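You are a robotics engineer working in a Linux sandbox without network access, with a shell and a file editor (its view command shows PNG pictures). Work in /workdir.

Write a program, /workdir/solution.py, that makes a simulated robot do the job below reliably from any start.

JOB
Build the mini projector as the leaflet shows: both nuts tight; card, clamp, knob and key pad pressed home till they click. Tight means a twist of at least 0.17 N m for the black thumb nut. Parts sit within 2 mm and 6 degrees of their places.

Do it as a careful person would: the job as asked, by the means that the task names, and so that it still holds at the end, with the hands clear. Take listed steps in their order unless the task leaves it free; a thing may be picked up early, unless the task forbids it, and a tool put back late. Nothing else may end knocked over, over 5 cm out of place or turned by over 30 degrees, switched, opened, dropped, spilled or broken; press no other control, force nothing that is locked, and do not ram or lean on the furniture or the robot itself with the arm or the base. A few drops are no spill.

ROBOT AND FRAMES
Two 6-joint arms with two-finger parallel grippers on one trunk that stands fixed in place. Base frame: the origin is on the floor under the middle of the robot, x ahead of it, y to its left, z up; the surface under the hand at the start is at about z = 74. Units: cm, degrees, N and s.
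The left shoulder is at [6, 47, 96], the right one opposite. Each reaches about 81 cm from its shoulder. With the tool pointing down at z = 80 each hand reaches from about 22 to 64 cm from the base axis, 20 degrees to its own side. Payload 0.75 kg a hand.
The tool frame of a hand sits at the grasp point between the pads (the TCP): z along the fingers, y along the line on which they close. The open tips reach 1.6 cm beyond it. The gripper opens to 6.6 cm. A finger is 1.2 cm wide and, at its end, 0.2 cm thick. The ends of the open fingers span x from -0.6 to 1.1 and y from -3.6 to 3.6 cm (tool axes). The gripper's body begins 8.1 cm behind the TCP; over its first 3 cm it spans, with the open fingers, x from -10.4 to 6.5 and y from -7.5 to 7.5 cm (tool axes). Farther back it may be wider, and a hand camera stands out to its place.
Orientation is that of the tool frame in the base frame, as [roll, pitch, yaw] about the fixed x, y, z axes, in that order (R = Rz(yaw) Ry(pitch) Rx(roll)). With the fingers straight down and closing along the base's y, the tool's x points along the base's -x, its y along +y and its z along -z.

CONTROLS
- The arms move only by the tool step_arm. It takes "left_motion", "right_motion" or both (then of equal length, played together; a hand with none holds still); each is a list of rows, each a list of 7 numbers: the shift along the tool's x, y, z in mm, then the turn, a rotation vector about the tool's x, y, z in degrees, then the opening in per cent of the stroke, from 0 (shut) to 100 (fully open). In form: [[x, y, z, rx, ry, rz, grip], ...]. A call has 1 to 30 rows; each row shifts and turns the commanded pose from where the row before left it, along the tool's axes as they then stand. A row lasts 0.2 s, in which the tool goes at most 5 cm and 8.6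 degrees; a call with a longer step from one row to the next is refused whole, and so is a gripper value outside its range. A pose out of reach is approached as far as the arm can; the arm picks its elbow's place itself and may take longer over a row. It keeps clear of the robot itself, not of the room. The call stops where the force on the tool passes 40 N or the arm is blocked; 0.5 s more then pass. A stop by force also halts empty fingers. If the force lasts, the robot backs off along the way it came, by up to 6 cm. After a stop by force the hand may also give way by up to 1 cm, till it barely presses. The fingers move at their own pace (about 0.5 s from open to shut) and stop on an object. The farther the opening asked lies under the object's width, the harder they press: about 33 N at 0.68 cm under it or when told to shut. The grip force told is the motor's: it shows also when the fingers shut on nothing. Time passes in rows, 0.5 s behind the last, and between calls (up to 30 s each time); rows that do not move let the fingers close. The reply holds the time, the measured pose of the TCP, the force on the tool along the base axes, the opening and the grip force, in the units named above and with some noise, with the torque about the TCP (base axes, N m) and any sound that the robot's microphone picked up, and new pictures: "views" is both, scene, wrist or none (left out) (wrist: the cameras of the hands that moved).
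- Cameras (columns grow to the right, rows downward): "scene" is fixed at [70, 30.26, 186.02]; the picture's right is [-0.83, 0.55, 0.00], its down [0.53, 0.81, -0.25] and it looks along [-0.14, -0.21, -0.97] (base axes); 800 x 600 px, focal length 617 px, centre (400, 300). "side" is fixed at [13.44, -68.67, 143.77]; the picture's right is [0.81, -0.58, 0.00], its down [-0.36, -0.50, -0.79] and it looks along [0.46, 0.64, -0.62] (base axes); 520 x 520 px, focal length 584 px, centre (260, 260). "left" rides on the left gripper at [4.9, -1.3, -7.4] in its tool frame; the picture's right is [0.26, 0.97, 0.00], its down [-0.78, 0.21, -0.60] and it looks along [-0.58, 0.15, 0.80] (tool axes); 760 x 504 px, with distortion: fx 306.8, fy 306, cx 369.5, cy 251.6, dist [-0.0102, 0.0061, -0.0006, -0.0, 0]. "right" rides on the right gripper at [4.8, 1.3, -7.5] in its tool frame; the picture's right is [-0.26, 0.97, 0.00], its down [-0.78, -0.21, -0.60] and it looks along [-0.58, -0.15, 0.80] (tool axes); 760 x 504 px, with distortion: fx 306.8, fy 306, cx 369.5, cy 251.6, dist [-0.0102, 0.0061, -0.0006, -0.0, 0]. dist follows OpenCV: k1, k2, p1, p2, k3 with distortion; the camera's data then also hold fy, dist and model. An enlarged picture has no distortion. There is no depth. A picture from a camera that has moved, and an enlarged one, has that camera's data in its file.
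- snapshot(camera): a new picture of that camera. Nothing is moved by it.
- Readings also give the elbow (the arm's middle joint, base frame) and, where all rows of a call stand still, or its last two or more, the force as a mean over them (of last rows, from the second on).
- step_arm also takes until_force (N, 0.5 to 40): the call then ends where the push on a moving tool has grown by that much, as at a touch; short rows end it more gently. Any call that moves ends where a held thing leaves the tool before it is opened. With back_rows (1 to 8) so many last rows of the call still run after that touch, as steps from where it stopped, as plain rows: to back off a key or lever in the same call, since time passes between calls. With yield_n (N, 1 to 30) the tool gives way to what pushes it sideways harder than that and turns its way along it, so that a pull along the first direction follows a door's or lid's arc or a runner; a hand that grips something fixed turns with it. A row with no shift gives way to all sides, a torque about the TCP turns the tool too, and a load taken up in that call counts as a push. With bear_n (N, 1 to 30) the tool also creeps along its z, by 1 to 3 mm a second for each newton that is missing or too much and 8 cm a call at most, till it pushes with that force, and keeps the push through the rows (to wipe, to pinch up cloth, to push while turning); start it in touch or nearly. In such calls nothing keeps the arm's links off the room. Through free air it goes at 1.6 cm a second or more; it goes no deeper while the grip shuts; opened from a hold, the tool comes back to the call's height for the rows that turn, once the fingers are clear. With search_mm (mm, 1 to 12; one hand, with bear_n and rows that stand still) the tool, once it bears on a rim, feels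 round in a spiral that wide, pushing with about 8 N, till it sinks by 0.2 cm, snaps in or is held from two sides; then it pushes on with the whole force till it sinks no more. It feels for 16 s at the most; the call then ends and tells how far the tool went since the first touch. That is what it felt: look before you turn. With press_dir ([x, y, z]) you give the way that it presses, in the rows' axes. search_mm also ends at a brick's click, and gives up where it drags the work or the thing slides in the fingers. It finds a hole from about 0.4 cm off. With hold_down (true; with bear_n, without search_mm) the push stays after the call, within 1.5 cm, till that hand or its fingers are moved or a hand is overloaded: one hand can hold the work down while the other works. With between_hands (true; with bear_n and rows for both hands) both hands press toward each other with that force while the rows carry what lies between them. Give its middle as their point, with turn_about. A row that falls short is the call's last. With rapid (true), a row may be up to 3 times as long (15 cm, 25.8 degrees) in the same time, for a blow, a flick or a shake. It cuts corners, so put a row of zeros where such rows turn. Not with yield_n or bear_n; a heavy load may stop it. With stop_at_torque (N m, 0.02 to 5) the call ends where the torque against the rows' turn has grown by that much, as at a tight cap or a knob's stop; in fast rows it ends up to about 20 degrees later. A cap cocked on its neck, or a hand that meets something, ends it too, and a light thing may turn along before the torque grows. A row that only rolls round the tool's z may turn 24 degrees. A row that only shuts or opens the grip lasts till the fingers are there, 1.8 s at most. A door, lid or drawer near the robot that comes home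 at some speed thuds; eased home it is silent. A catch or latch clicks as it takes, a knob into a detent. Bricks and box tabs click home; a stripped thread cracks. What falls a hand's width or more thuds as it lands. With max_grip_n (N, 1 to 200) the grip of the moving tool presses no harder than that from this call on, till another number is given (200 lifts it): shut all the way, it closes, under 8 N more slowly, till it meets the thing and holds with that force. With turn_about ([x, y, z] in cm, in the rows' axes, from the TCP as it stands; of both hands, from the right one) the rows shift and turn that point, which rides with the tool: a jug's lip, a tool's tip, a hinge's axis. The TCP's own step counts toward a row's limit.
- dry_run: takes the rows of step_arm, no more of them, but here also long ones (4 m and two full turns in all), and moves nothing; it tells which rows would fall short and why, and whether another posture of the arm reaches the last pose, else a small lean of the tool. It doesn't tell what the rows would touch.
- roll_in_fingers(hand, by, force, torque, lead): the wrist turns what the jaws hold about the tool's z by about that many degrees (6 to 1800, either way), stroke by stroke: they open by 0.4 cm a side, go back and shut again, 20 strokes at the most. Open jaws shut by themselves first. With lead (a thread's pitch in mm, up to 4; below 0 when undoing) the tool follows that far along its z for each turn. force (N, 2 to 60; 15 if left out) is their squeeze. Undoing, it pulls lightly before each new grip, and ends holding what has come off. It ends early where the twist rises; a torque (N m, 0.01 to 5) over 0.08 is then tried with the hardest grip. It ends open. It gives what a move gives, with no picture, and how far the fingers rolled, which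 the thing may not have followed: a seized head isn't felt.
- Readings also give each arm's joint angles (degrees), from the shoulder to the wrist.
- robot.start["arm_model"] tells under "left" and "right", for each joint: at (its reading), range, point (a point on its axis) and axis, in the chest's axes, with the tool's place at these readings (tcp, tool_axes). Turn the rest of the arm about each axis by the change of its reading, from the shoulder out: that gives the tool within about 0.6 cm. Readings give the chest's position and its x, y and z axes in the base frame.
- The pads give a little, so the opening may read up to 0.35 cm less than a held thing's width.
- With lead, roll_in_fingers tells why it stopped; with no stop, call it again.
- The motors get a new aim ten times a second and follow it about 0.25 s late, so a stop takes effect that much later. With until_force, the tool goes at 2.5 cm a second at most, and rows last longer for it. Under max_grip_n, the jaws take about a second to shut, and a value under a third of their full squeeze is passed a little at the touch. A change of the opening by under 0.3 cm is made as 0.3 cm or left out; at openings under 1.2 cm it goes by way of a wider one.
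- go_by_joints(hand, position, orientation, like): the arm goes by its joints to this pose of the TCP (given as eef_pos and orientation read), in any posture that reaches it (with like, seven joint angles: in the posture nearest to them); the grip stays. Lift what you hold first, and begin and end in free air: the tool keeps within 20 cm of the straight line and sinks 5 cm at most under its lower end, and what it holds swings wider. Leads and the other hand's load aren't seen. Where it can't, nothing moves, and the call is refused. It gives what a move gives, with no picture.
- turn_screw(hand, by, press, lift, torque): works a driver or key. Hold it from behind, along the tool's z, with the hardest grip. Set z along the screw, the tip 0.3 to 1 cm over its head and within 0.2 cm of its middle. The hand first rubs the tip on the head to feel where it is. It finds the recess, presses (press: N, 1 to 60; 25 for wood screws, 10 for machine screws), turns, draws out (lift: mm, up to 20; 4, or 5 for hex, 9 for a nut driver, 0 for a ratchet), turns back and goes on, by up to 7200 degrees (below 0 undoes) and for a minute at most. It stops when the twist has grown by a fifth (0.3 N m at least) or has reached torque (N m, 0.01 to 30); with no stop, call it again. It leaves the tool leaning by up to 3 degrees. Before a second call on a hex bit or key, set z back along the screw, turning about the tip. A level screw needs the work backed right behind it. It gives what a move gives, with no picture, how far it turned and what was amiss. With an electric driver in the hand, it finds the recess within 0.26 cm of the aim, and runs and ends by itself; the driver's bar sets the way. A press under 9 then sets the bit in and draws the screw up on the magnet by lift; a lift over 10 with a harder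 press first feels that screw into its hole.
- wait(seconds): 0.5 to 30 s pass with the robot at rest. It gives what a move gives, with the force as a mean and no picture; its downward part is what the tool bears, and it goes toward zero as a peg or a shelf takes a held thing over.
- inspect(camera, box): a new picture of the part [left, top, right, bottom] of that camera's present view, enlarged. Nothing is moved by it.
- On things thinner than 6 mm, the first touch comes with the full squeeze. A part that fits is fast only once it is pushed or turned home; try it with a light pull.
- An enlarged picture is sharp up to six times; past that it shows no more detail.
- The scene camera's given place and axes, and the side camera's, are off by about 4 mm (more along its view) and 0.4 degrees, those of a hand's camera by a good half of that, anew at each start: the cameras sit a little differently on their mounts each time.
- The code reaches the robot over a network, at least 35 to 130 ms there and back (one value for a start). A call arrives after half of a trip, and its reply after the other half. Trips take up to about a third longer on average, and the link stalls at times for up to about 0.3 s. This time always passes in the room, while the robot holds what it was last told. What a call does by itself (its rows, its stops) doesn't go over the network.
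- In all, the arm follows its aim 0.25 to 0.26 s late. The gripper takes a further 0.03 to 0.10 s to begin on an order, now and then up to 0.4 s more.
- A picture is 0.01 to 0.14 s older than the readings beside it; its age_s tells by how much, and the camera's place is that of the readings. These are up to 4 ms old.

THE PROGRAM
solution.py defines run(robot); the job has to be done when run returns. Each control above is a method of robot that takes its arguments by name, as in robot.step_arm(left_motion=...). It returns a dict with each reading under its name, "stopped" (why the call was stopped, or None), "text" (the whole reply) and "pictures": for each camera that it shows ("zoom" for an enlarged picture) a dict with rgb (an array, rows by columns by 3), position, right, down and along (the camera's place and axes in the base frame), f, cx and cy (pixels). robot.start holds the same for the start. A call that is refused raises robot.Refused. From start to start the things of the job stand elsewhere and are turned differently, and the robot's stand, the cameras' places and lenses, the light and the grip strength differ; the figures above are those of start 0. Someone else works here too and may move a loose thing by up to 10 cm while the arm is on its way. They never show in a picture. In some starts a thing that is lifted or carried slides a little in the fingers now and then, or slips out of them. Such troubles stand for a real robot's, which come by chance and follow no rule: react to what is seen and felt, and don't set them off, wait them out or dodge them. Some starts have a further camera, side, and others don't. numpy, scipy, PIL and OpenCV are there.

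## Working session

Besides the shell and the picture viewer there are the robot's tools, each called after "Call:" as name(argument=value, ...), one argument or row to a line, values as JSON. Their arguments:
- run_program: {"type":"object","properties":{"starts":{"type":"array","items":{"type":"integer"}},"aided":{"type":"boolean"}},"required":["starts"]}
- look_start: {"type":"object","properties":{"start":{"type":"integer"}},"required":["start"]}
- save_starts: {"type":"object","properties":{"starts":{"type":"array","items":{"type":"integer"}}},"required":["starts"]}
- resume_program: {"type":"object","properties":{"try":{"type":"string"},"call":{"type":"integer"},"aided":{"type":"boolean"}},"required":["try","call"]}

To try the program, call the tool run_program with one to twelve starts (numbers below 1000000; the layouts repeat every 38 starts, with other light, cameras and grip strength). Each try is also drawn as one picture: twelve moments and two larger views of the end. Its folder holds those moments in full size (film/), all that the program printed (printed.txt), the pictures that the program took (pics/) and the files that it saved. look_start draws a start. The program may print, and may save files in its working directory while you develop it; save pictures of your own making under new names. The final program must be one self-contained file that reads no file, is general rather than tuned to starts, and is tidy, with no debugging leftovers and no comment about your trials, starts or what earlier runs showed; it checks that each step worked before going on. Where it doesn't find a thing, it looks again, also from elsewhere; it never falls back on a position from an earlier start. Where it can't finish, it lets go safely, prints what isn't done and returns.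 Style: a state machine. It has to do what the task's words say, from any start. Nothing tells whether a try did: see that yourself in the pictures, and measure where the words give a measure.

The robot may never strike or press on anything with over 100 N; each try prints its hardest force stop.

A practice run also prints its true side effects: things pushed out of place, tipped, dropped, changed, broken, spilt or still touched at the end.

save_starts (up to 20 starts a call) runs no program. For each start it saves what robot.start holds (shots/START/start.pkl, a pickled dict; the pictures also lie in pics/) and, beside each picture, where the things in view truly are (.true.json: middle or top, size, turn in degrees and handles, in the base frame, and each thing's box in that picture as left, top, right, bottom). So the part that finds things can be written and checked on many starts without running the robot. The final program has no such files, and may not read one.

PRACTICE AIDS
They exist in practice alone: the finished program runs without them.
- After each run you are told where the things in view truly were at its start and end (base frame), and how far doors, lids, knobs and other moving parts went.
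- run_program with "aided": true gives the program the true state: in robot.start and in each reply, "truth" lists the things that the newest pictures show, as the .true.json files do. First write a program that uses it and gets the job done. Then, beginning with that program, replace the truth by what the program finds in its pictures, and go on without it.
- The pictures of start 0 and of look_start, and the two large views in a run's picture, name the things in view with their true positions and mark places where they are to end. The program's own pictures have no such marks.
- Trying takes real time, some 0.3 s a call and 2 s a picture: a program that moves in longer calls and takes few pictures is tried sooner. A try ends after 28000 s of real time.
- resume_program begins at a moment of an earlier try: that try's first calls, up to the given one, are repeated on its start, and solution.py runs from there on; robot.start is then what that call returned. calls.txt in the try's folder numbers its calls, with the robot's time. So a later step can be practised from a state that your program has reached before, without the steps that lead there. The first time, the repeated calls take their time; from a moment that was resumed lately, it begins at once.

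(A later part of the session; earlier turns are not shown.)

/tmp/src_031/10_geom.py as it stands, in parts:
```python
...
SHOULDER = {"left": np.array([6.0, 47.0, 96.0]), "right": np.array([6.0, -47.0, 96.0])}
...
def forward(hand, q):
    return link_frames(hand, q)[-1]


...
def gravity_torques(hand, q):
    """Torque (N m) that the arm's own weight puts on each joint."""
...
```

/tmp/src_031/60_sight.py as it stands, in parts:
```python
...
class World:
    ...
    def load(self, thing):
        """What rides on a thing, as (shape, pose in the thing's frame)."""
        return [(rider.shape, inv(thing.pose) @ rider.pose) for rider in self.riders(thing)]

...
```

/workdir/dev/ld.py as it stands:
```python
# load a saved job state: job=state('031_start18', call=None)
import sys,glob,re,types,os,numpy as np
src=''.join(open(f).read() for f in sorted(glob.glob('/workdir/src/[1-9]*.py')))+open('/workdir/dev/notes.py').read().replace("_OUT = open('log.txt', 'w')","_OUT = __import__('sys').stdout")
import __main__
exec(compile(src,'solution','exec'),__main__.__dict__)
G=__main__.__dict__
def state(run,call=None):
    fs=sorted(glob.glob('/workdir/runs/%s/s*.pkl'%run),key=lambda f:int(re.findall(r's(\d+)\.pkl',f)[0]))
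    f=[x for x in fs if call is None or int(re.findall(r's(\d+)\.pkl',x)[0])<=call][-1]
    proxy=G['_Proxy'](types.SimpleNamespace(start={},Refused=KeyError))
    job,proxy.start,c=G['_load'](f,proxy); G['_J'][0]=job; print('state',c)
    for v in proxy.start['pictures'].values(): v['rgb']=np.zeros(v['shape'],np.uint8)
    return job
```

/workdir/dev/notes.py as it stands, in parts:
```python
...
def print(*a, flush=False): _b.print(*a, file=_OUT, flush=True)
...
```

```bash
cd /workdir/dev; export OMP_NUM_THREADS=1; python3 - <<'E'
from ld import *
import pickle,glob,re
for q,h in (([49.7,64.2,42.7,-22.2,60.6,-126.3],'right'),([49.8,64.3,38.5,-19.9,71.1,-130.4],'right'),([49.8,65.1,33.8,-18.8,80.1,-133.9],'right'),([49.8,67,23.6,-18.2,92,-137.6],'right'),([39,64,43.5,24,57.1,120],'left'),([39.2,62.7,42.3,21.6,65.4,124],'left'),([39.2,62.6,39.3,20.2,73.6,127.5],'left'),([39.2,58.5,32,19.4,84.9,131.6],'left')):
    q=np.array(q);T=forward(h,q);print(gravity_torques(h,q).round(2),np.linalg.norm(T[:2,3]-SHOULDER[h][:2]).round(1))
# all lifts of large things
for d in sorted(glob.glob('/workdir/runs/03*_start*')):
    txt=open(d+'/log.txt').read().split('\n'); L={c:(n,k,r) for c,n,k,r in pickle.load(open(d+'/log.pkl','rb'))}
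    name=None
    for l in txt:
        if l.strip().startswith('plan'): name=l.split()[1]; 
        m=re.match(r'LIFT t=\d+ cpu=\d+ c(\d+)',l)
        if m:
            c=int(m.group(1))
            if c+1 not in L: continue
            n,k,r=L[c+1]; h='left' if 'left_motion' in k else 'right'
            q0=np.delete(L[c][2][h+'_joint angles'],2); q1=np.delete(r[h+'_joint angles'],2)
            g=gravity_torques(h,q0)[1]; reach=np.linalg.norm(forward(h,q0)[:2,3]-SHOULDER[h][:2])
            if name in('chassis','cover') or g>10.3:
                print(d[-11:],name,h,'g %.2f %.2f reach %.0f'%(g,gravity_torques(h,q1)[1],reach),q0[1:3],q1[1:3],'dz %.1f'%(r[h+'_eef_pos'][2]-L[c][2][h+'_eef_pos'][2]),r[h+'_contact_force'],'STOP' if r['stopped'] else '')
E
```

```text
[0.000e+00 1.295e+01 4.730e+00 1.400e-01 6.000e-02 1.000e-02] 63.3
[ 0.000e+00  1.296e+01  4.740e+00  1.300e-01 -1.000e-02  2.000e-02] 61.6
[ 0.   12.99  4.74  0.13 -0.06  0.02] 60.2
[ 0.   13.07  4.75  0.13 -0.1   0.03] 59.4
[ 0.   12.97  4.75 -0.14  0.09 -0.  ] 64.3
[ 0.00e+00  1.29e+01  4.74e+00 -1.30e-01  3.00e-02 -1.00e-02] 62.4
[ 0.   12.9   4.74 -0.13 -0.02 -0.02] 60.9
[ 0.   12.79  4.84 -0.14 -0.02 -0.02] 60.7
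/030_start0 keypad right g 13.05 12.84 reach 68 [63.4 51. ] [54.6 51.2] dz 8.6 [0.1, -1.1, -1.3] 
/030_start0 chassis left g 11.48 11.19 reach 52 [47.2 72.9] [39.9 70.2] dz 7.9 [0.6, -0.2, -6.5] 
/030_start0 board left g 12.42 12.19 reach 56 [56.5 55.3] [49.3 52. ] dz 8.8 [-0.8, -1.1, -1.7] 
/030_start0 speaker left g 12.19 11.99 reach 56 [54.7 57.8] [47.9 53.3] dz 8.8 [0.9, 0.0, -1.2] 
/030_start0 orange left g 10.43 10.12 reach 48 [38.  85.6] [30.5 80.8] dz 8.5 [-0.1, -0.2, -1.3] 
/030_start0 white left g 10.54 10.19 reach 49 [38.6 84.4] [30.9 80.4] dz 8.3 [-0.2, -0.4, -1.6] 
/030_start0 fan left g 12.39 12.12 reach 63 [53.  61.6] [45.5 58.9] dz 8.6 [0.3, 0.1, -0.9] 
/030_start0 lens left g 12.76 12.60 reach 59 [61.5 45.7] [55.2 41.2] dz 8.7 [-0.8, -0.6, -2.0] 
/030_start0 clamp right g 10.75 10.41 reach 41 [51.6 80.9] [41.  81.4] dz 8.9 [0.7, -0.2, -1.2] 
/030_start0 clamp left g 12.36 12.13 reach 56 [53.6 55.3] [47.3 50.2] dz 8.8 [1.0, 0.0, -1.8] 
/030_start0 cover right g 12.32 12.12 reach 63 [50.6 60.9] [44.9 55.4] dz 8.2 [-0.1, 0.1, -3.6] 
/030_start0 cover right g 11.28 11.00 reach 49 [45.2 71.8] [38.3 67. ] dz 8.7 [-1.2, -0.5, -2.7] 
/030_start0 cover right g 10.63 10.30 reach 49 [39.5 81.9] [32.1 77.3] dz 8.6 [1.4, -0.7, -2.8] 
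/030_start0 keypad right g 11.64 11.35 reach 52 [49.3 71. ] [41.2 68.1] dz 8.8 [0.2, 0.0, -2.0] 
/030_start0 keypad left g 12.45 12.24 reach 59 [57.8 54.2] [50.5 51.1] dz 8.8 [0.6, -0.4, -0.3] 
/030_start1 lens left g 10.97 10.80 reach 48 [47.3 79.6] [39.3 75.4] dz 8.9 [-0.2, -0.7, -2.3] 
/030_start1 chassis left g 8.32 7.66 reach 38 [ 26.6 113.8] [ 15.  111.2] dz 8.7 [0.4, -0.3, -7.3] 
/030_start1 board left g 12.67 12.46 reach 61 [60.1 48.7] [53.1 45.2] dz 8.7 [0.1, 0.2, -1.2] 
030_start10 knob right g 12.17 11.97 reach 56 [55.9 58.4] [48.7 54.9] dz 8.7 [0.6, 0.4, -2.0] 
030_start10 chassis left g 10.39 9.99 reach 46 [39.4 88.7] [30.9 86.1] dz 8.2 [1.2, 0.1, -7.3] 
/030_start2 fan right g 11.79 11.52 reach 56 [49.3 66.1] [42.2 62.1] dz 8.7 [0.4, 1.5, -0.3] 
/030_start2 chassis left g 11.91 11.63 reach 56 [50.6 66.7] [43.6 64.5] dz 7.6 [-0.2, 0.1, -6.3] 
/030_start2 lamp left g 12.42 12.23 reach 63 [53.  60.5] [46.6 55.8] dz 8.5 [-0.1, -0.6, -1.9] 
/030_start2 fan left g 12.68 12.53 reach 64 [59.  50.8] [52.7 46.1] dz 8.6 [0.8, -0.4, -1.3] 
/030_start2 lens left g 12.79 12.64 reach 61 [61.8 44.8] [55.7 40.1] dz 8.6 [-0.1, 0.2, -2.5] 
/030_start2 clamp right g 12.75 12.43 reach 65 [62.9 55.5] [52.6 58.9] dz 8.5 [0.8, 0.6, -1.5] 
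/030_start2 cover right g 11.42 11.19 reach 53 [43.3 70.6] [37.5 64.1] dz 8.5 [0.1, 0.8, -2.3] 
/030_start2 cover right g 10.77 10.37 reach 48 [40.8 79.9] [32.7 76.3] dz 8.8 [-1.4, -0.4, -2.6] 
/030_start2 nut left g 12.56 12.34 reach 56 [58.1 52.5] [50.9 49.4] dz 8.6 [-0.6, 0.1, -1.8] 
/030_start2 nut left g 12.61 12.40 reach 56 [59.1 51.4] [51.9 48.3] dz 8.7 [-0.2, 0.1, -1.4] 
/030_start2 keypad left g 12.48 12.32 reach 56 [59.2 50.7] [52.6 46. ] dz 9.0 [0.6, -0.3, -1.3] 
/030_start3 chassis left g 10.55 10.21 reach 49 [40.1 87. ] [32.1 83.8] dz 8.2 [2.1, 0.5, -6.7] 
/030_start3 funnel left g 11.41 11.09 reach 53 [45.6 72.9] [37.9 68.9] dz 8.9 [0.3, -0.1, -1.7] 
/030_start3 fan left g 10.75 10.45 reach 50 [41.2 82.2] [33.4 77.5] dz 9.0 [0.7, -1.0, -1.1] 
/030_start3 lens left g 12.57 12.46 reach 58 [59.3 48.9] [53.9 42.6] dz 8.6 [0.1, -0.9, -2.2] 
/030_start3 clamp left g 10.86 10.57 reach 51 [41.2 79.8] [33.8 74.5] dz 9.0 [0.9, -0.3, -0.9] 
/030_start3 cover right g 9.68 9.22 reach 48 [32.7 95.7] [23.8 91.8] dz 8.7 [0.1, 0.5, -2.8] 
/030_start3 nut right g 12.43 12.17 reach 63 [55.7 62.2] [47.3 60.9] dz 8.7 [-0.5, -0.5, -0.9] 
/030_start3 nut left g 12.24 11.99 reach 56 [54.4 60.4] [46.8 57.6] dz 8.7 [-0.3, -1.2, -1.2] 
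/030_start3 keypad right g 12.07 11.80 reach 58 [52.1 66.1] [44.1 63.3] dz 8.8 [1.1, 0.4, -0.9] 
/030_start3 keypad left g 12.49 12.27 reach 57 [56.8 55. ] [49.6 51.6] dz 8.8 [-0.2, -0.9, -0.6] 
/030_start4 chassis left g 12.65 12.46 reach 60 [59.6 51.8] [53.1 50.5] dz 7.0 [0.7, -1.1, -6.6] 
/030_start4 board left g 12.50 12.30 reach 60 [55.9 56.8] [48.8 53.1] dz 8.7 [-0.7, -1.0, -2.1] 
/030_start4 lamp left g 10.91 10.61 reach 50 [42.2 78.7] [34.9 74.1] dz 8.7 [0.3, 0.2, -2.0] 
/030_start4 clamp right g 12.22 11.92 reach 57 [54.7 60.5] [46.4 58.7] dz 8.9 [-0.7, 0.5, -1.5] 
/030_start4 cover right g 9.71 9.30 reach 48 [31.9 93.4] [23.8 88.2] dz 8.8 [0.3, -0.1, -2.4] 
/030_start4 nut right g 11.58 11.27 reach 52 [49.3 70.3] [41.1 67.6] dz 8.8 [-0.2, 0.5, -1.7] 
/030_start4 nut right g 12.14 11.78 reach 62 [52.8 67.8] [43.7 67.5] dz 8.6 [0.4, 0.3, -1.4] 
/030_start4 nut left g 12.68 12.48 reach 62 [59.3 54.5] [51.7 52.4] dz 8.5 [-0.2, 0.4, -0.9] 
/030_start5 chassis left g 11.63 11.38 reach 53 [48.4 70.2] [41.5 66.9] dz 8.0 [0.0, -1.1, -7.9] 
/030_start5 board left g 11.96 11.70 reach 58 [50.7 68. ] [43.1 65.2] dz 8.4 [-0.4, -0.9, -2.2] 
/030_start5 funnel left g 10.44 10.08 reach 48 [38.3 86.6] [30.  82.2] dz 8.9 [0.2, 0.1, -1.5] 
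/030_start7 chassis left g 12.27 12.07 reach 59 [53.4 61. ] [47.2 57.7] dz 7.4 [0.6, -1.5, -7.0] 
/030_start7 board left g 13.08 12.85 reach 71 [64.1 52.6] [54.7 54.1] dz 8.5 [1.1, 0.3, -2.3] 
/030_start7 orange left g 12.09 11.90 reach 55 [51.8 58.6] [46.1 53.1] dz 8.2 [0.4, 0.2, -1.7] 
/030_start7 white left g 12.02 11.78 reach 55 [51.2 60.2] [44.9 56.1] dz 8.1 [0.8, -0.4, -1.5] 
/030_start7 white left g 12.05 11.83 reach 56 [51.3 60.5] [45.1 56. ] dz 8.2 [0.3, -1.1, -0.9] 
/030_start7 blue left g 12.32 12.20 reach 57 [54.5 53.3] [49.8 46.7] dz 8.0 [0.6, 0.1, -1.6] 
/030_start7 mirror left g 11.96 11.71 reach 55 [50.6 62. ] [44.1 58.1] dz 8.1 [0.6, -0.2, -1.3] 
/030_start7 lens right g 10.80 10.46 reach 49 [42.9 81.8] [34.5 78.6] dz 8.8 [0.2, 0.1, -1.4] 
/030_start7 clamp left g 13.31 13.12 reach 72 [67.6 45.9] [58.3 47.6] dz 8.4 [-0.2, -0.7, -1.3] 
/030_start7 cover right g 12.06 11.85 reach 60 [48.8 64.2] [42.8 58.9] dz 8.1 [0.2, 0.3, -2.8] 
/030_start7 nut left g 13.08 12.88 reach 66 [62.6 47.6] [54.9 46.3] dz 8.3 [0.2, -0.5, -1.0] 
/030_start7 keypad right g 12.82 12.59 reach 64 [62.7 48.3] [54.5 48.2] dz 8.2 [-0.7, -0.9, -1.3] 
/030_start7 keypad left g 12.73 12.44 reach 63 [59.5 53.8] [50.9 53.9] dz 8.3 [0.5, 0.0, -0.9] 
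/030_start8 board left g 11.07 10.74 reach 47 [45.5 78.1] [37.  75.2] dz 8.9 [-0.5, 1.2, -1.1] 
/030_start8 knob right g 11.59 11.26 reach 53 [49.4 70.8] [41.1 68.5] dz 8.7 [-0.9, 0.5, -1.6] 
/030_start8 chassis left g 12.57 12.39 reach 60 [56.3 55.3] [50.3 52. ] dz 7.4 [1.1, 0.1, -6.6] 
/030_start8 funnel left g 11.34 11.05 reach 52 [45.7 72.3] [38.4 67.9] dz 8.9 [0.0, -0.1, -1.6] 
/030_start8 orange left g 11.14 10.92 reach 50 [42.9 76.1] [36.5 70.5] dz 8.4 [0.6, 0.1, -1.0] 
/030_start8 white left g 10.74 10.40 reach 52 [40.5 81.7] [32.8 77.9] dz 8.4 [1.1, 0.0, -1.0] 
/030_start8 blue left g 10.65 10.32 reach 49 [40.1 83.1] [32.2 78.5] dz 8.9 [1.0, 0.0, -1.8] 
/030_start8 blue left g 10.73 10.39 reach 49 [41.5 81.3] [33.5 77.2] dz 8.9 [1.0, -0.6, -0.9] 
/030_start8 lens right g 13.02 12.92 reach 61 [65.3 37.8] [60.3 31. ] dz 8.7 [0.6, -0.3, -2.0] 
/030_start8 cover right g 10.18 9.79 reach 50 [33.7 89.8] [26.  84.9] dz 8.6 [-0.4, 0.6, -3.0] 
/030_start8 nut left g 12.66 12.45 reach 57 [59.3 50.4] [52.3 47.3] dz 8.6 [0.2, -0.7, -1.1] 
/030_start8 keypad right g 12.34 12.08 reach 56 [55.4 58. ] [47.8 55.4] dz 8.6 [0.0, -0.9, -0.6] 
/030_start8 keypad left g 12.94 12.86 reach 59 [65.7 37. ] [60.8 29.4] dz 9.0 [1.8, -5.2, 0.4] 
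/030_start9 fan left g 12.70 12.47 reach 67 [57.4 58.6] [49.3 57. ] dz 8.6 [0.1, -1.0, -1.9] 
/030_start9 lens right g 11.04 10.72 reach 50 [44.2 79.4] [35.9 75.9] dz 8.9 [0.7, 0.4, -1.7] 
/030_start9 knob left g 11.64 11.33 reach 54 [50.  69.4] [41.7 66.8] dz 8.9 [0.0, -0.4, -0.8] 
/030_start9 chassis left g 11.31 11.06 reach 52 [45.6 76. ] [38.6 72.4] dz 8.0 [0.2, 0.1, -7.0] 
/030_start9 funnel left g 12.23 11.97 reach 61 [53.9 60.2] [46.4 57.2] dz 8.8 [0.5, 0.0, -2.0] 
/030_start9 orange left g 10.32 9.97 reach 48 [37.2 87.5] [29.5 83.4] dz 8.3 [-1.7, -0.5, -1.6] 
/030_start9 white left g 10.47 10.16 reach 49 [37.9 85.6] [30.6 81. ] dz 8.4 [0.2, 0.5, -0.9] 
/030_start9 fan left g 11.92 11.64 reach 56 [50.1 64.7] [42.8 61. ] dz 8.8 [0.9, 0.7, -1.6] 
/030_start9 clamp left g 12.99 12.77 reach 70 [63.5 54.6] [53.9 56.1] dz 8.8 [0.2, -2.1, -1.5] 
/030_start9 cover right g 12.62 12.48 reach 59 [57.6 47.6] [52.7 40.9] dz 8.3 [0.5, 0.0, -2.9] 
/030_start9 nut left g 12.17 11.96 reach 56 [54.8 59.7] [47.6 56. ] dz 8.7 [0.4, 0.1, -1.8] 
/031_start1 board left g 12.71 12.61 reach 61 [60.6 47.5] [55.1 41.1] dz 8.7 [-1.0, -0.1, -1.9] 
/031_start1 lamp left g 11.81 11.53 reach 54 [48.4 66.7] [41.4 62.4] dz 8.7 [0.1, -0.6, -2.8] 
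/031_start1 lens left g 11.58 11.33 reach 49 [51.3 67.3] [43.6 64.1] dz 8.8 [-0.6, 0.8, -1.9] 
/031_start1 clamp left g 11.44 11.07 reach 52 [48.3 72.9] [39.5 71.2] dz 8.8 [-0.5, 0.1, -1.0] 
/031_start1 clamp left g 11.07 10.69 reach 47 [52.6 78.3] [41.9 79.5] dz 8.9 [0.1, -0.1, -1.8] 
/031_start1 cover right g 11.87 11.70 reach 55 [48.9 60.1] [44. 53.] dz 8.3 [0.0, 0.6, -2.9] 
/031_start1 cover right g 10.37 9.93 reach 38 [43.3 85.4] [33.6 84.2] dz 8.7 [-0.3, 0.1, -3.5] 
/031_start1 nut left g 12.94 12.76 reach 58 [62.9 43.6] [56.  40.2] dz 8.8 [0.4, 1.0, -0.5] 
/031_start1 nut left g 12.17 11.95 reach 55 [54.4 60.3] [47.2 56.8] dz 8.6 [1.1, -0.6, -2.0] 
/031_start1 keypad left g 11.76 11.40 reach 53 [50.  69.1] [41.4 67.3] dz 8.8 [-0.3, -0.6, -2.3] 
/031_start1 knob left g 11.28 10.94 reach 52 [47.4 74.7] [38.9 72.4] dz 8.7 [0.3, 0.6, -1.4] 
031_start10 clamp left g 10.65 10.32 reach 44 [45.  84.5] [35.8 82.1] dz 8.8 [-0.7, 0.2, -1.4] 
031_start10 knob right g 12.16 11.96 reach 56 [55.8 58.7] [48.6 55.2] dz 8.8 [1.1, 1.2, -0.9] 
031_start10 chassis left g 10.37 9.98 reach 46 [39.3 88.9] [30.8 86.7] dz 8.0 [0.2, 0.6, -0.8] STOP
031_start10 chassis left g 10.00 9.55 reach 45 [37.8 91.7] [28.8 89.5] dz 8.2 [0.9, -0.1, -6.8] 
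031_start10 lamp left g 10.42 10.02 reach 47 [38.  87.1] [29.5 83.1] dz 8.8 [0.5, -0.9, -1.6] 
031_start10 cover right g 11.39 11.15 reach 53 [44.3 70.2] [38.2 64. ] dz 8.6 [1.1, -0.1, -2.5] 
031_start10 nut left g 12.91 12.68 reach 64 [61.2 50.9] [53.1 50.3] dz 8.3 [1.5, 0.6, -0.5] 
031_start10 nut left g 10.99 10.62 reach 49 [45.1 79.3] [36.2 77. ] dz 8.8 [0.8, -0.5, -0.3] 
031_start10 knob right g 12.42 12.41 reach 57 [55.6 47.1] [55.3 45.2] dz 1.3 [-0.9, 1.1, -10.3] 
031_start10 knob right g 12.04 12.01 reach 55 [50.5 57.2] [49.7 55.8] dz 1.6 [-0.4, 1.7, -10.4] 
031_start11 lens right g 11.60 11.34 reach 53 [49.4 69.2] [41.8 65.7] dz 8.7 [1.5, 0.9, -1.4] 
031_start11 chassis left g 11.96 11.74 reach 55 [52.8 61.6] [46.5 58.4] dz 7.6 [1.4, -0.5, -7.4] 
031_start11 fan left g 12.04 11.76 reach 61 [50.4 67.5] [42.7 64.6] dz 8.6 [-0.2, 0.0, -1.5] 
031_start11 lens left g 12.78 12.57 reach 63 [59.2 51.5] [52.1 48.7] dz 8.4 [0.6, -0.3, -1.8] 
031_start12 fan left g 10.74 10.42 reach 49 [40.8 82.3] [32.9 77.8] dz 9.0 [1.1, -0.5, -1.7] 
031_start12 nut left g 12.24 11.99 reach 55 [55.6 57.9] [48.1 54.9] dz 8.8 [1.0, 0.0, -2.4] 
031_start12 chassis left g 12.69 12.55 reach 64 [59.8 56.4] [53.  54.7] dz 7.1 [1.2, -1.2, -7.3] 
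031_start12 board left g 11.83 11.58 reach 54 [51.1 66.1] [43.6 62.6] dz 8.8 [0.6, -0.7, -0.4] 
031_start12 orange left g 11.61 11.38 reach 56 [47.6 68.2] [41.1 63.7] dz 8.2 [-0.9, -0.6, -1.0] 
031_start12 white left g 11.23 10.97 reach 51 [43.6 74.7] [37.  70.2] dz 8.1 [0.4, -0.4, -0.8] 
031_start12 white left g 12.13 11.97 reach 58 [52.5 58.7] [47.  53.3] dz 8.1 [0.3, -0.1, -1.6] 
031_start12 blue left g 10.70 10.37 reach 49 [39.7 82.3] [32.3 78.2] dz 8.3 [1.1, -0.1, -1.6] 
031_start12 mirror left g 11.44 11.22 reach 53 [46.4 69.3] [40.2 64.2] dz 8.3 [0.5, -1.0, -1.7] 
031_start12 cover right g 11.95 11.71 reach 57 [48.1 62.2] [42.4 56.3] dz 8.3 [0.0, -0.3, -2.8] 
031_start12 nut right g 11.68 11.28 reach 60 [48.9 76.1] [39.5 75.9] dz 8.5 [0.0, 0.1, -1.2] 
031_start12 nut left g 12.88 12.61 reach 65 [60.5 52.3] [52.1 52.4] dz 8.3 [0.2, -0.6, -2.2] 
031_start12 keypad right g 11.80 11.55 reach 54 [51.4 66.2] [43.8 62.7] dz 8.8 [0.3, -0.6, -1.4] 
031_start13 funnel left g 11.33 11.05 reach 51 [45.4 73.6] [38.2 69.3] dz 8.7 [-0.2, -0.5, -1.0] 
031_start13 clamp right g 12.01 11.72 reach 56 [52.2 66.1] [44.  63.5] dz 8.9 [1.0, 0.5, -1.9] 
031_start13 chassis right g 12.95 12.96 reach 63 [64.2 42.7] [64.3 38.5] dz 1.5 [-1.6, -2.0, -5.1] STOP
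031_start14 clamp left g 10.66 10.29 reach 46 [44.1 82.4] [35.1 79.8] dz 9.0 [-0.5, -0.3, -1.3] 
031_start14 chassis left g 12.41 12.21 reach 59 [55.1 58.1] [48.9 55.1] dz 7.4 [-0.1, -1.0, -6.8] 
031_start14 orange left g 11.43 11.23 reach 52 [46.2 69.9] [40.  64.3] dz 8.4 [-0.7, -0.2, -1.7] 
031_start14 white left g 10.97 10.69 reach 50 [41.8 77.9] [34.9 73.3] dz 8.3 [-0.2, -0.1, -1.9] 
031_start14 white left g 11.84 11.61 reach 54 [50.  62.6] [43.8 58.1] dz 8.1 [-0.4, -0.4, -1.3] 
031_start14 blue left g 10.77 10.44 reach 49 [40.4 80.9] [33.  76.7] dz 8.4 [0.3, -1.0, -0.4] 
031_start14 fan left g 13.38 13.13 reach 68 [67.5 37.8] [58.7 39.6] dz 8.2 [-0.4, -0.1, -1.8] 
031_start14 mirror left g 11.41 11.15 reach 51 [46.7 69.6] [40.  65.7] dz 8.1 [-0.1, 0.0, -2.1] 
031_start14 lens right g 12.94 12.74 reach 66 [59.7 51.2] [52.5 48.6] dz 8.6 [0.6, -0.3, -1.6] 
031_start14 cover right g 10.42 10.09 reach 47 [37.7 81.7] [30.7 76.2] dz 8.7 [-0.5, -0.1, -3.4] 
031_start14 nut right g 11.08 10.77 reach 52 [45.4 78.2] [37.  74.9] dz 8.9 [-0.8, 0.0, -1.8] 
031_start14 nut left g 12.90 12.66 reach 63 [62.1 49.2] [54. 49.] dz 8.3 [0.6, 0.8, -0.6] 
031_start14 knob left g 11.21 11.15 reach 50 [43.2 70.4] [41.8 69.1] dz 2.0 [2.5, 0.4, -9.6] 
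031_start17 funnel right g 10.92 10.54 reach 50 [42.8 78.3] [34.6 75. ] dz 8.7 [0.4, 0.5, -1.4] 
031_start17 clamp right g 10.31 9.85 reach 44 [40.6 89.8] [30.6 87.7] dz 9.1 [-0.1, 0.0, -1.1] 
031_start17 chassis right g 12.20 11.99 reach 58 [54.6 59.1] [48.3 56.5] dz 7.4 [0.4, 1.5, -6.9] 
031_start17 speaker right g 13.18 12.95 reach 71 [67.7 48.9] [57.7 52.6] dz 8.0 [1.8, 1.3, -2.0] 
031_start17 card left g 11.43 11.17 reach 53 [46.9 71.7] [39.9 67.9] dz 8.2 [0.4, -0.8, -0.8] 
031_start17 orange left g 11.66 11.45 reach 56 [46.7 69.5] [40.4 64.5] dz 8.3 [0.1, -0.5, -3.0] 
031_start17 white left g 11.08 10.81 reach 52 [42.3 77.3] [35.4 72.8] dz 8.3 [-0.6, 0.2, -1.5] 
031_start17 white left g 12.15 11.94 reach 59 [51.  61.3] [45.  56.9] dz 7.9 [-0.1, 0.7, -1.2] 
031_start17 blue left g 10.88 10.58 reach 49 [42.3 78.4] [35.1 74.1] dz 8.3 [-0.2, 0.3, -2.1] 
031_start17 mirror left g 10.85 10.52 reach 53 [41.1 80.9] [33.6 77.2] dz 8.3 [-0.3, -0.1, -1.3] 
031_start17 mirror right g 11.88 11.62 reach 58 [50.3 64. ] [43.4 59.9] dz 8.5 [0.4, -0.7, -1.3] 
031_start17 clamp right g 11.01 10.64 reach 50 [45.6 78.8] [36.6 76.4] dz 9.0 [0.3, 0.3, 0.0] 
031_start17 clamp right g 10.97 10.57 reach 44 [52.4 78.4] [41.6 79.8] dz 8.8 [0.4, -0.4, -1.5] 
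031_start17 cover right g 12.74 12.63 reach 63 [56.8 47.2] [52.9 38.9] dz 8.2 [0.4, 0.0, -2.3] 
031_start17 nut right g 10.97 10.58 reach 49 [43.8 81.7] [34.8 79.5] dz 8.8 [0.2, 1.0, -0.2] 
031_start18 clamp left g 11.91 11.60 reach 57 [50.8 69.2] [42.4 67. ] dz 8.8 [0.5, -1.2, -1.4] 
031_start18 chassis left g 12.53 12.37 reach 61 [58.7 54.3] [52.4 51.7] dz 7.4 [0.5, -0.3, -6.7] 
031_start18 speaker left g 12.86 12.62 reach 65 [64.1 48.8] [55.2 49.9] dz 8.3 [0.8, 0.0, -1.9] 
031_start18 lamp left g 12.76 12.65 reach 68 [60.1 53.7] [53.2 49.7] dz 8.6 [2.2, -1.4, -3.5] 
031_start18 orange left g 11.42 11.18 reach 53 [45.7 70.7] [39.3 66. ] dz 8.2 [-0.6, -0.4, -0.9] 
031_start18 white left g 11.11 10.83 reach 51 [42.9 76.2] [36.1 72.1] dz 8.1 [-0.1, 0.4, -1.1] 
031_start18 white left g 11.43 11.20 reach 54 [45.8 71.7] [39.5 67. ] dz 8.1 [-0.2, 1.0, -1.0] 
031_start18 blue left g 10.95 10.69 reach 51 [41.7 78.5] [35.  73.9] dz 8.1 [0.6, 0.0, -1.9] 
031_start18 mirror left g 11.09 10.83 reach 52 [42.8 77.3] [36.1 72.9] dz 8.1 [0.4, -0.8, -1.7] 
031_start18 lens left g 13.09 12.93 reach 70 [64.3 48.7] [56.4 48. ] dz 8.1 [2.2, -0.8, -1.1] 
031_start18 lens left g 10.74 10.52 reach 50 [40.8 79.3] [35.  75.3] dz 7.0 [0.1, -1.1, -2.6] 
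031_start20 chassis left g 11.12 10.78 reach 50 [44.4 78.6] [36.6 76.3] dz 8.0 [-0.2, -0.6, -7.1] 
031_start20 board left g 12.54 12.27 reach 60 [56.5 56.5] [48.6 54.4] dz 8.7 [-0.9, 0.0, -1.2] 
031_start20 funnel left g 11.16 10.83 reach 51 [43.4 77. ] [35.6 72.6] dz 9.0 [0.3, 0.1, -0.3] 
031_start20 clamp left g 12.93 12.71 reach 64 [64.6 48.3] [55.7 49.1] dz 8.5 [0.6, 0.5, -0.8] 
031_start20 clamp left g 11.38 11.10 reach 52 [45.6 71.4] [38.6 66.5] dz 8.8 [-0.4, 0.0, -1.0] 
031_start20 cover right g 9.19 8.66 reach 48 [ 28.  103.9] [18.4 99.8] dz 8.7 [-0.4, -0.4, -3.9] 
031_start20 nut right g 11.80 11.44 reach 57 [51.6 70.6] [42.3 70. ] dz 8.8 [-0.1, 0.3, -2.0] 
031_start20 nut left g 12.44 12.21 reach 59 [55.8 58.9] [48.2 56.3] dz 8.6 [-0.1, 0.5, -1.7] 
031_start25 chassis left g 11.09 10.74 reach 50 [44.1 79.1] [36.2 76.9] dz 8.0 [-0.3, -0.2, -6.8] 
031_start25 board left g 12.80 12.55 reach 63 [64.5 48.7] [55.3 50.4] dz 8.3 [0.1, -0.3, -1.9] 
031_start25 speaker left g 12.21 12.02 reach 58 [53.2 62.3] [46.4 57.9] dz 8.8 [-0.6, -0.4, -1.8] 
031_start25 orange left g 11.43 11.12 reach 52 [45.4 71.2] [38.4 67.4] dz 8.3 [0.7, 0.4, -1.1] 
031_start25 white left g 10.58 10.26 reach 48 [39. 84.] [31.6 79.7] dz 8.3 [-0.1, -1.0, -1.4] 
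031_start25 white left g 11.61 11.37 reach 53 [47.9 66.3] [41.6 61.8] dz 8.1 [0.5, 0.6, -1.9] 
031_start25 fan left g 12.20 11.98 reach 56 [54.  57.4] [47.5 52.8] dz 8.7 [0.7, 0.6, -1.8] 
031_start25 mirror left g 10.93 10.64 reach 50 [41.5 78.9] [34.4 74.2] dz 8.4 [0.7, 0.2, -1.6] 
031_start25 lens left g 13.21 12.98 reach 71 [65.7 48.3] [56.4 50.4] dz 8.2 [-0.6, -0.1, -2.2] 
031_start25 clamp left g 12.48 12.17 reach 63 [56.  61.3] [47.3 60.9] dz 8.5 [0.6, 0.1, -1.3] 
031_start25 cover right g 12.81 12.68 reach 67 [56.9 51. ] [51.6 43.3] dz 9.1 [-0.2, 0.2, -3.0] 
031_start25 cover right g 11.64 11.38 reach 54 [49.5 69. ] [42.1 65.5] dz 8.6 [-0.5, 0.8, -2.3] 
031_start25 nut left g 13.21 12.99 reach 66 [65.  42.9] [56.9 42.9] dz 8.2 [-0.1, 0.1, -1.8] 
031_start25 nut right g 11.87 11.54 reach 54 [51.1 67.5] [42.7 65.5] dz 8.8 [0.1, -1.3, -2.4] 
031_start25 nut left g 12.23 12.03 reach 58 [55.7 58.7] [48.5 55. ] dz 8.8 [-0.1, 0.6, -0.9] 
031_start25 keypad left g 12.37 12.13 reach 59 [54.6 59.9] [47.3 56.7] dz 8.5 [0.0, 0.1, -1.7] 
031_start25 knob right g 10.85 10.47 reach 49 [44.6 81.9] [35.4 79.8] dz 8.9 [0.0, 0.2, -1.9] 
/031_start5 chassis left g 11.63 11.34 reach 53 [48.4 70.3] [41.3 67.9] dz 7.7 [0.0, 0.1, -7.1] 
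/031_start5 board left g 11.93 11.61 reach 58 [50.4 68.4] [42.1 66.2] dz 8.7 [0.2, -0.5, -0.6] 
/031_start5 funnel left g 10.41 10.01 reach 48 [38.2 87.1] [29.5 83. ] dz 9.1 [-0.7, -0.6, -1.4] 
/031_start5 fan right g 13.09 12.95 reach 63 [61.7 40.8] [56.8 33.7] dz 8.8 [0.4, -0.4, -1.6] 
/031_start5 clamp right g 12.74 12.54 reach 62 [62.1 49.5] [54.3 48.1] dz 8.4 [0.0, 1.7, -2.4] 
/031_start5 cover right g 10.65 10.38 reach 51 [38.5 81.5] [31.8 75.5] dz 8.7 [1.2, 0.0, -3.6] 
/031_start5 nut left g 12.93 12.68 reach 69 [63.5 50.6] [54.3 51.9] dz 8.5 [-0.2, 0.1, -0.9] 
/031_start6 board left g 10.76 10.37 reach 49 [42.7 83.7] [33.6 81.2] dz 8.9 [-0.6, 0.6, -1.5] 
/031_start6 clamp right g 11.86 11.62 reach 53 [52.3 64.8] [44.7 61.2] dz 8.9 [0.7, -0.1, -1.3] 
/031_start6 chassis left g 12.97 12.90 reach 64 [64.  43.5] [62.7 42.3] dz 1.3 [1.0, -0.9, -4.7] STOP
/031_start6 board left g 11.65 11.35 reach 53 [49.3 70.1] [41.3 67.1] dz 8.8 [-0.2, 0.0, -1.4] 
/031_start6 lamp left g 10.40 10.00 reach 48 [38.3 86.8] [29.8 83. ] dz 8.8 [0.4, -0.2, -1.2] 
/031_start6 orange left g 12.03 11.79 reach 61 [49.3 67.3] [42.4 63.8] dz 8.1 [-0.1, -0.1, -2.0] 
/031_start6 white left g 12.68 12.51 reach 59 [59.6 47.4] [53.8 43.2] dz 8.0 [1.1, -0.6, -1.2] 
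/031_start6 white left g 12.35 12.17 reach 62 [52.4 61.4] [46.3 56.9] dz 8.0 [-0.9, 0.2, -1.6] 
/031_start6 blue left g 12.67 12.50 reach 58 [58.5 46.5] [53.2 41.3] dz 8.0 [0.9, -0.7, -1.4] 
/031_start6 mirror left g 11.64 11.36 reach 60 [45.8 74.1] [38.7 70.9] dz 8.0 [0.4, 0.6, -1.5] 
/031_start6 lens left g 13.31 13.17 reach 70 [66.7 43.5] [58.9 42.6] dz 8.4 [2.0, -2.2, -1.7] 
/031_start6 cover right g 12.06 11.84 reach 59 [49.1 61.1] [43.6 55.4] dz 8.1 [0.0, 0.8, -3.3] 
/031_start6 cover right g 10.96 10.68 reach 51 [41.1 76.2] [34.5 70.5] dz 8.6 [-0.5, 0.5, -3.3] 
/031_start6 nut right g 12.63 12.37 reach 63 [57.7 57.9] [49.3 56.7] dz 8.8 [0.8, 0.9, -0.9] 
/031_start6 nut left g 12.98 12.74 reach 64 [62.8 47.7] [54.6 47.5] dz 8.3 [0.5, -0.7, -2.0] 
/031_start6 keypad right g 11.04 10.66 reach 42 [48.2 77.3] [38.7 76.1] dz 8.9 [0.0, 0.9, -0.7] 
/031_start6 knob left g 11.74 11.71 reach 54 [47.7 62.2] [46.8 60.8] dz 1.5 [1.1, 1.2, -8.5] 
```

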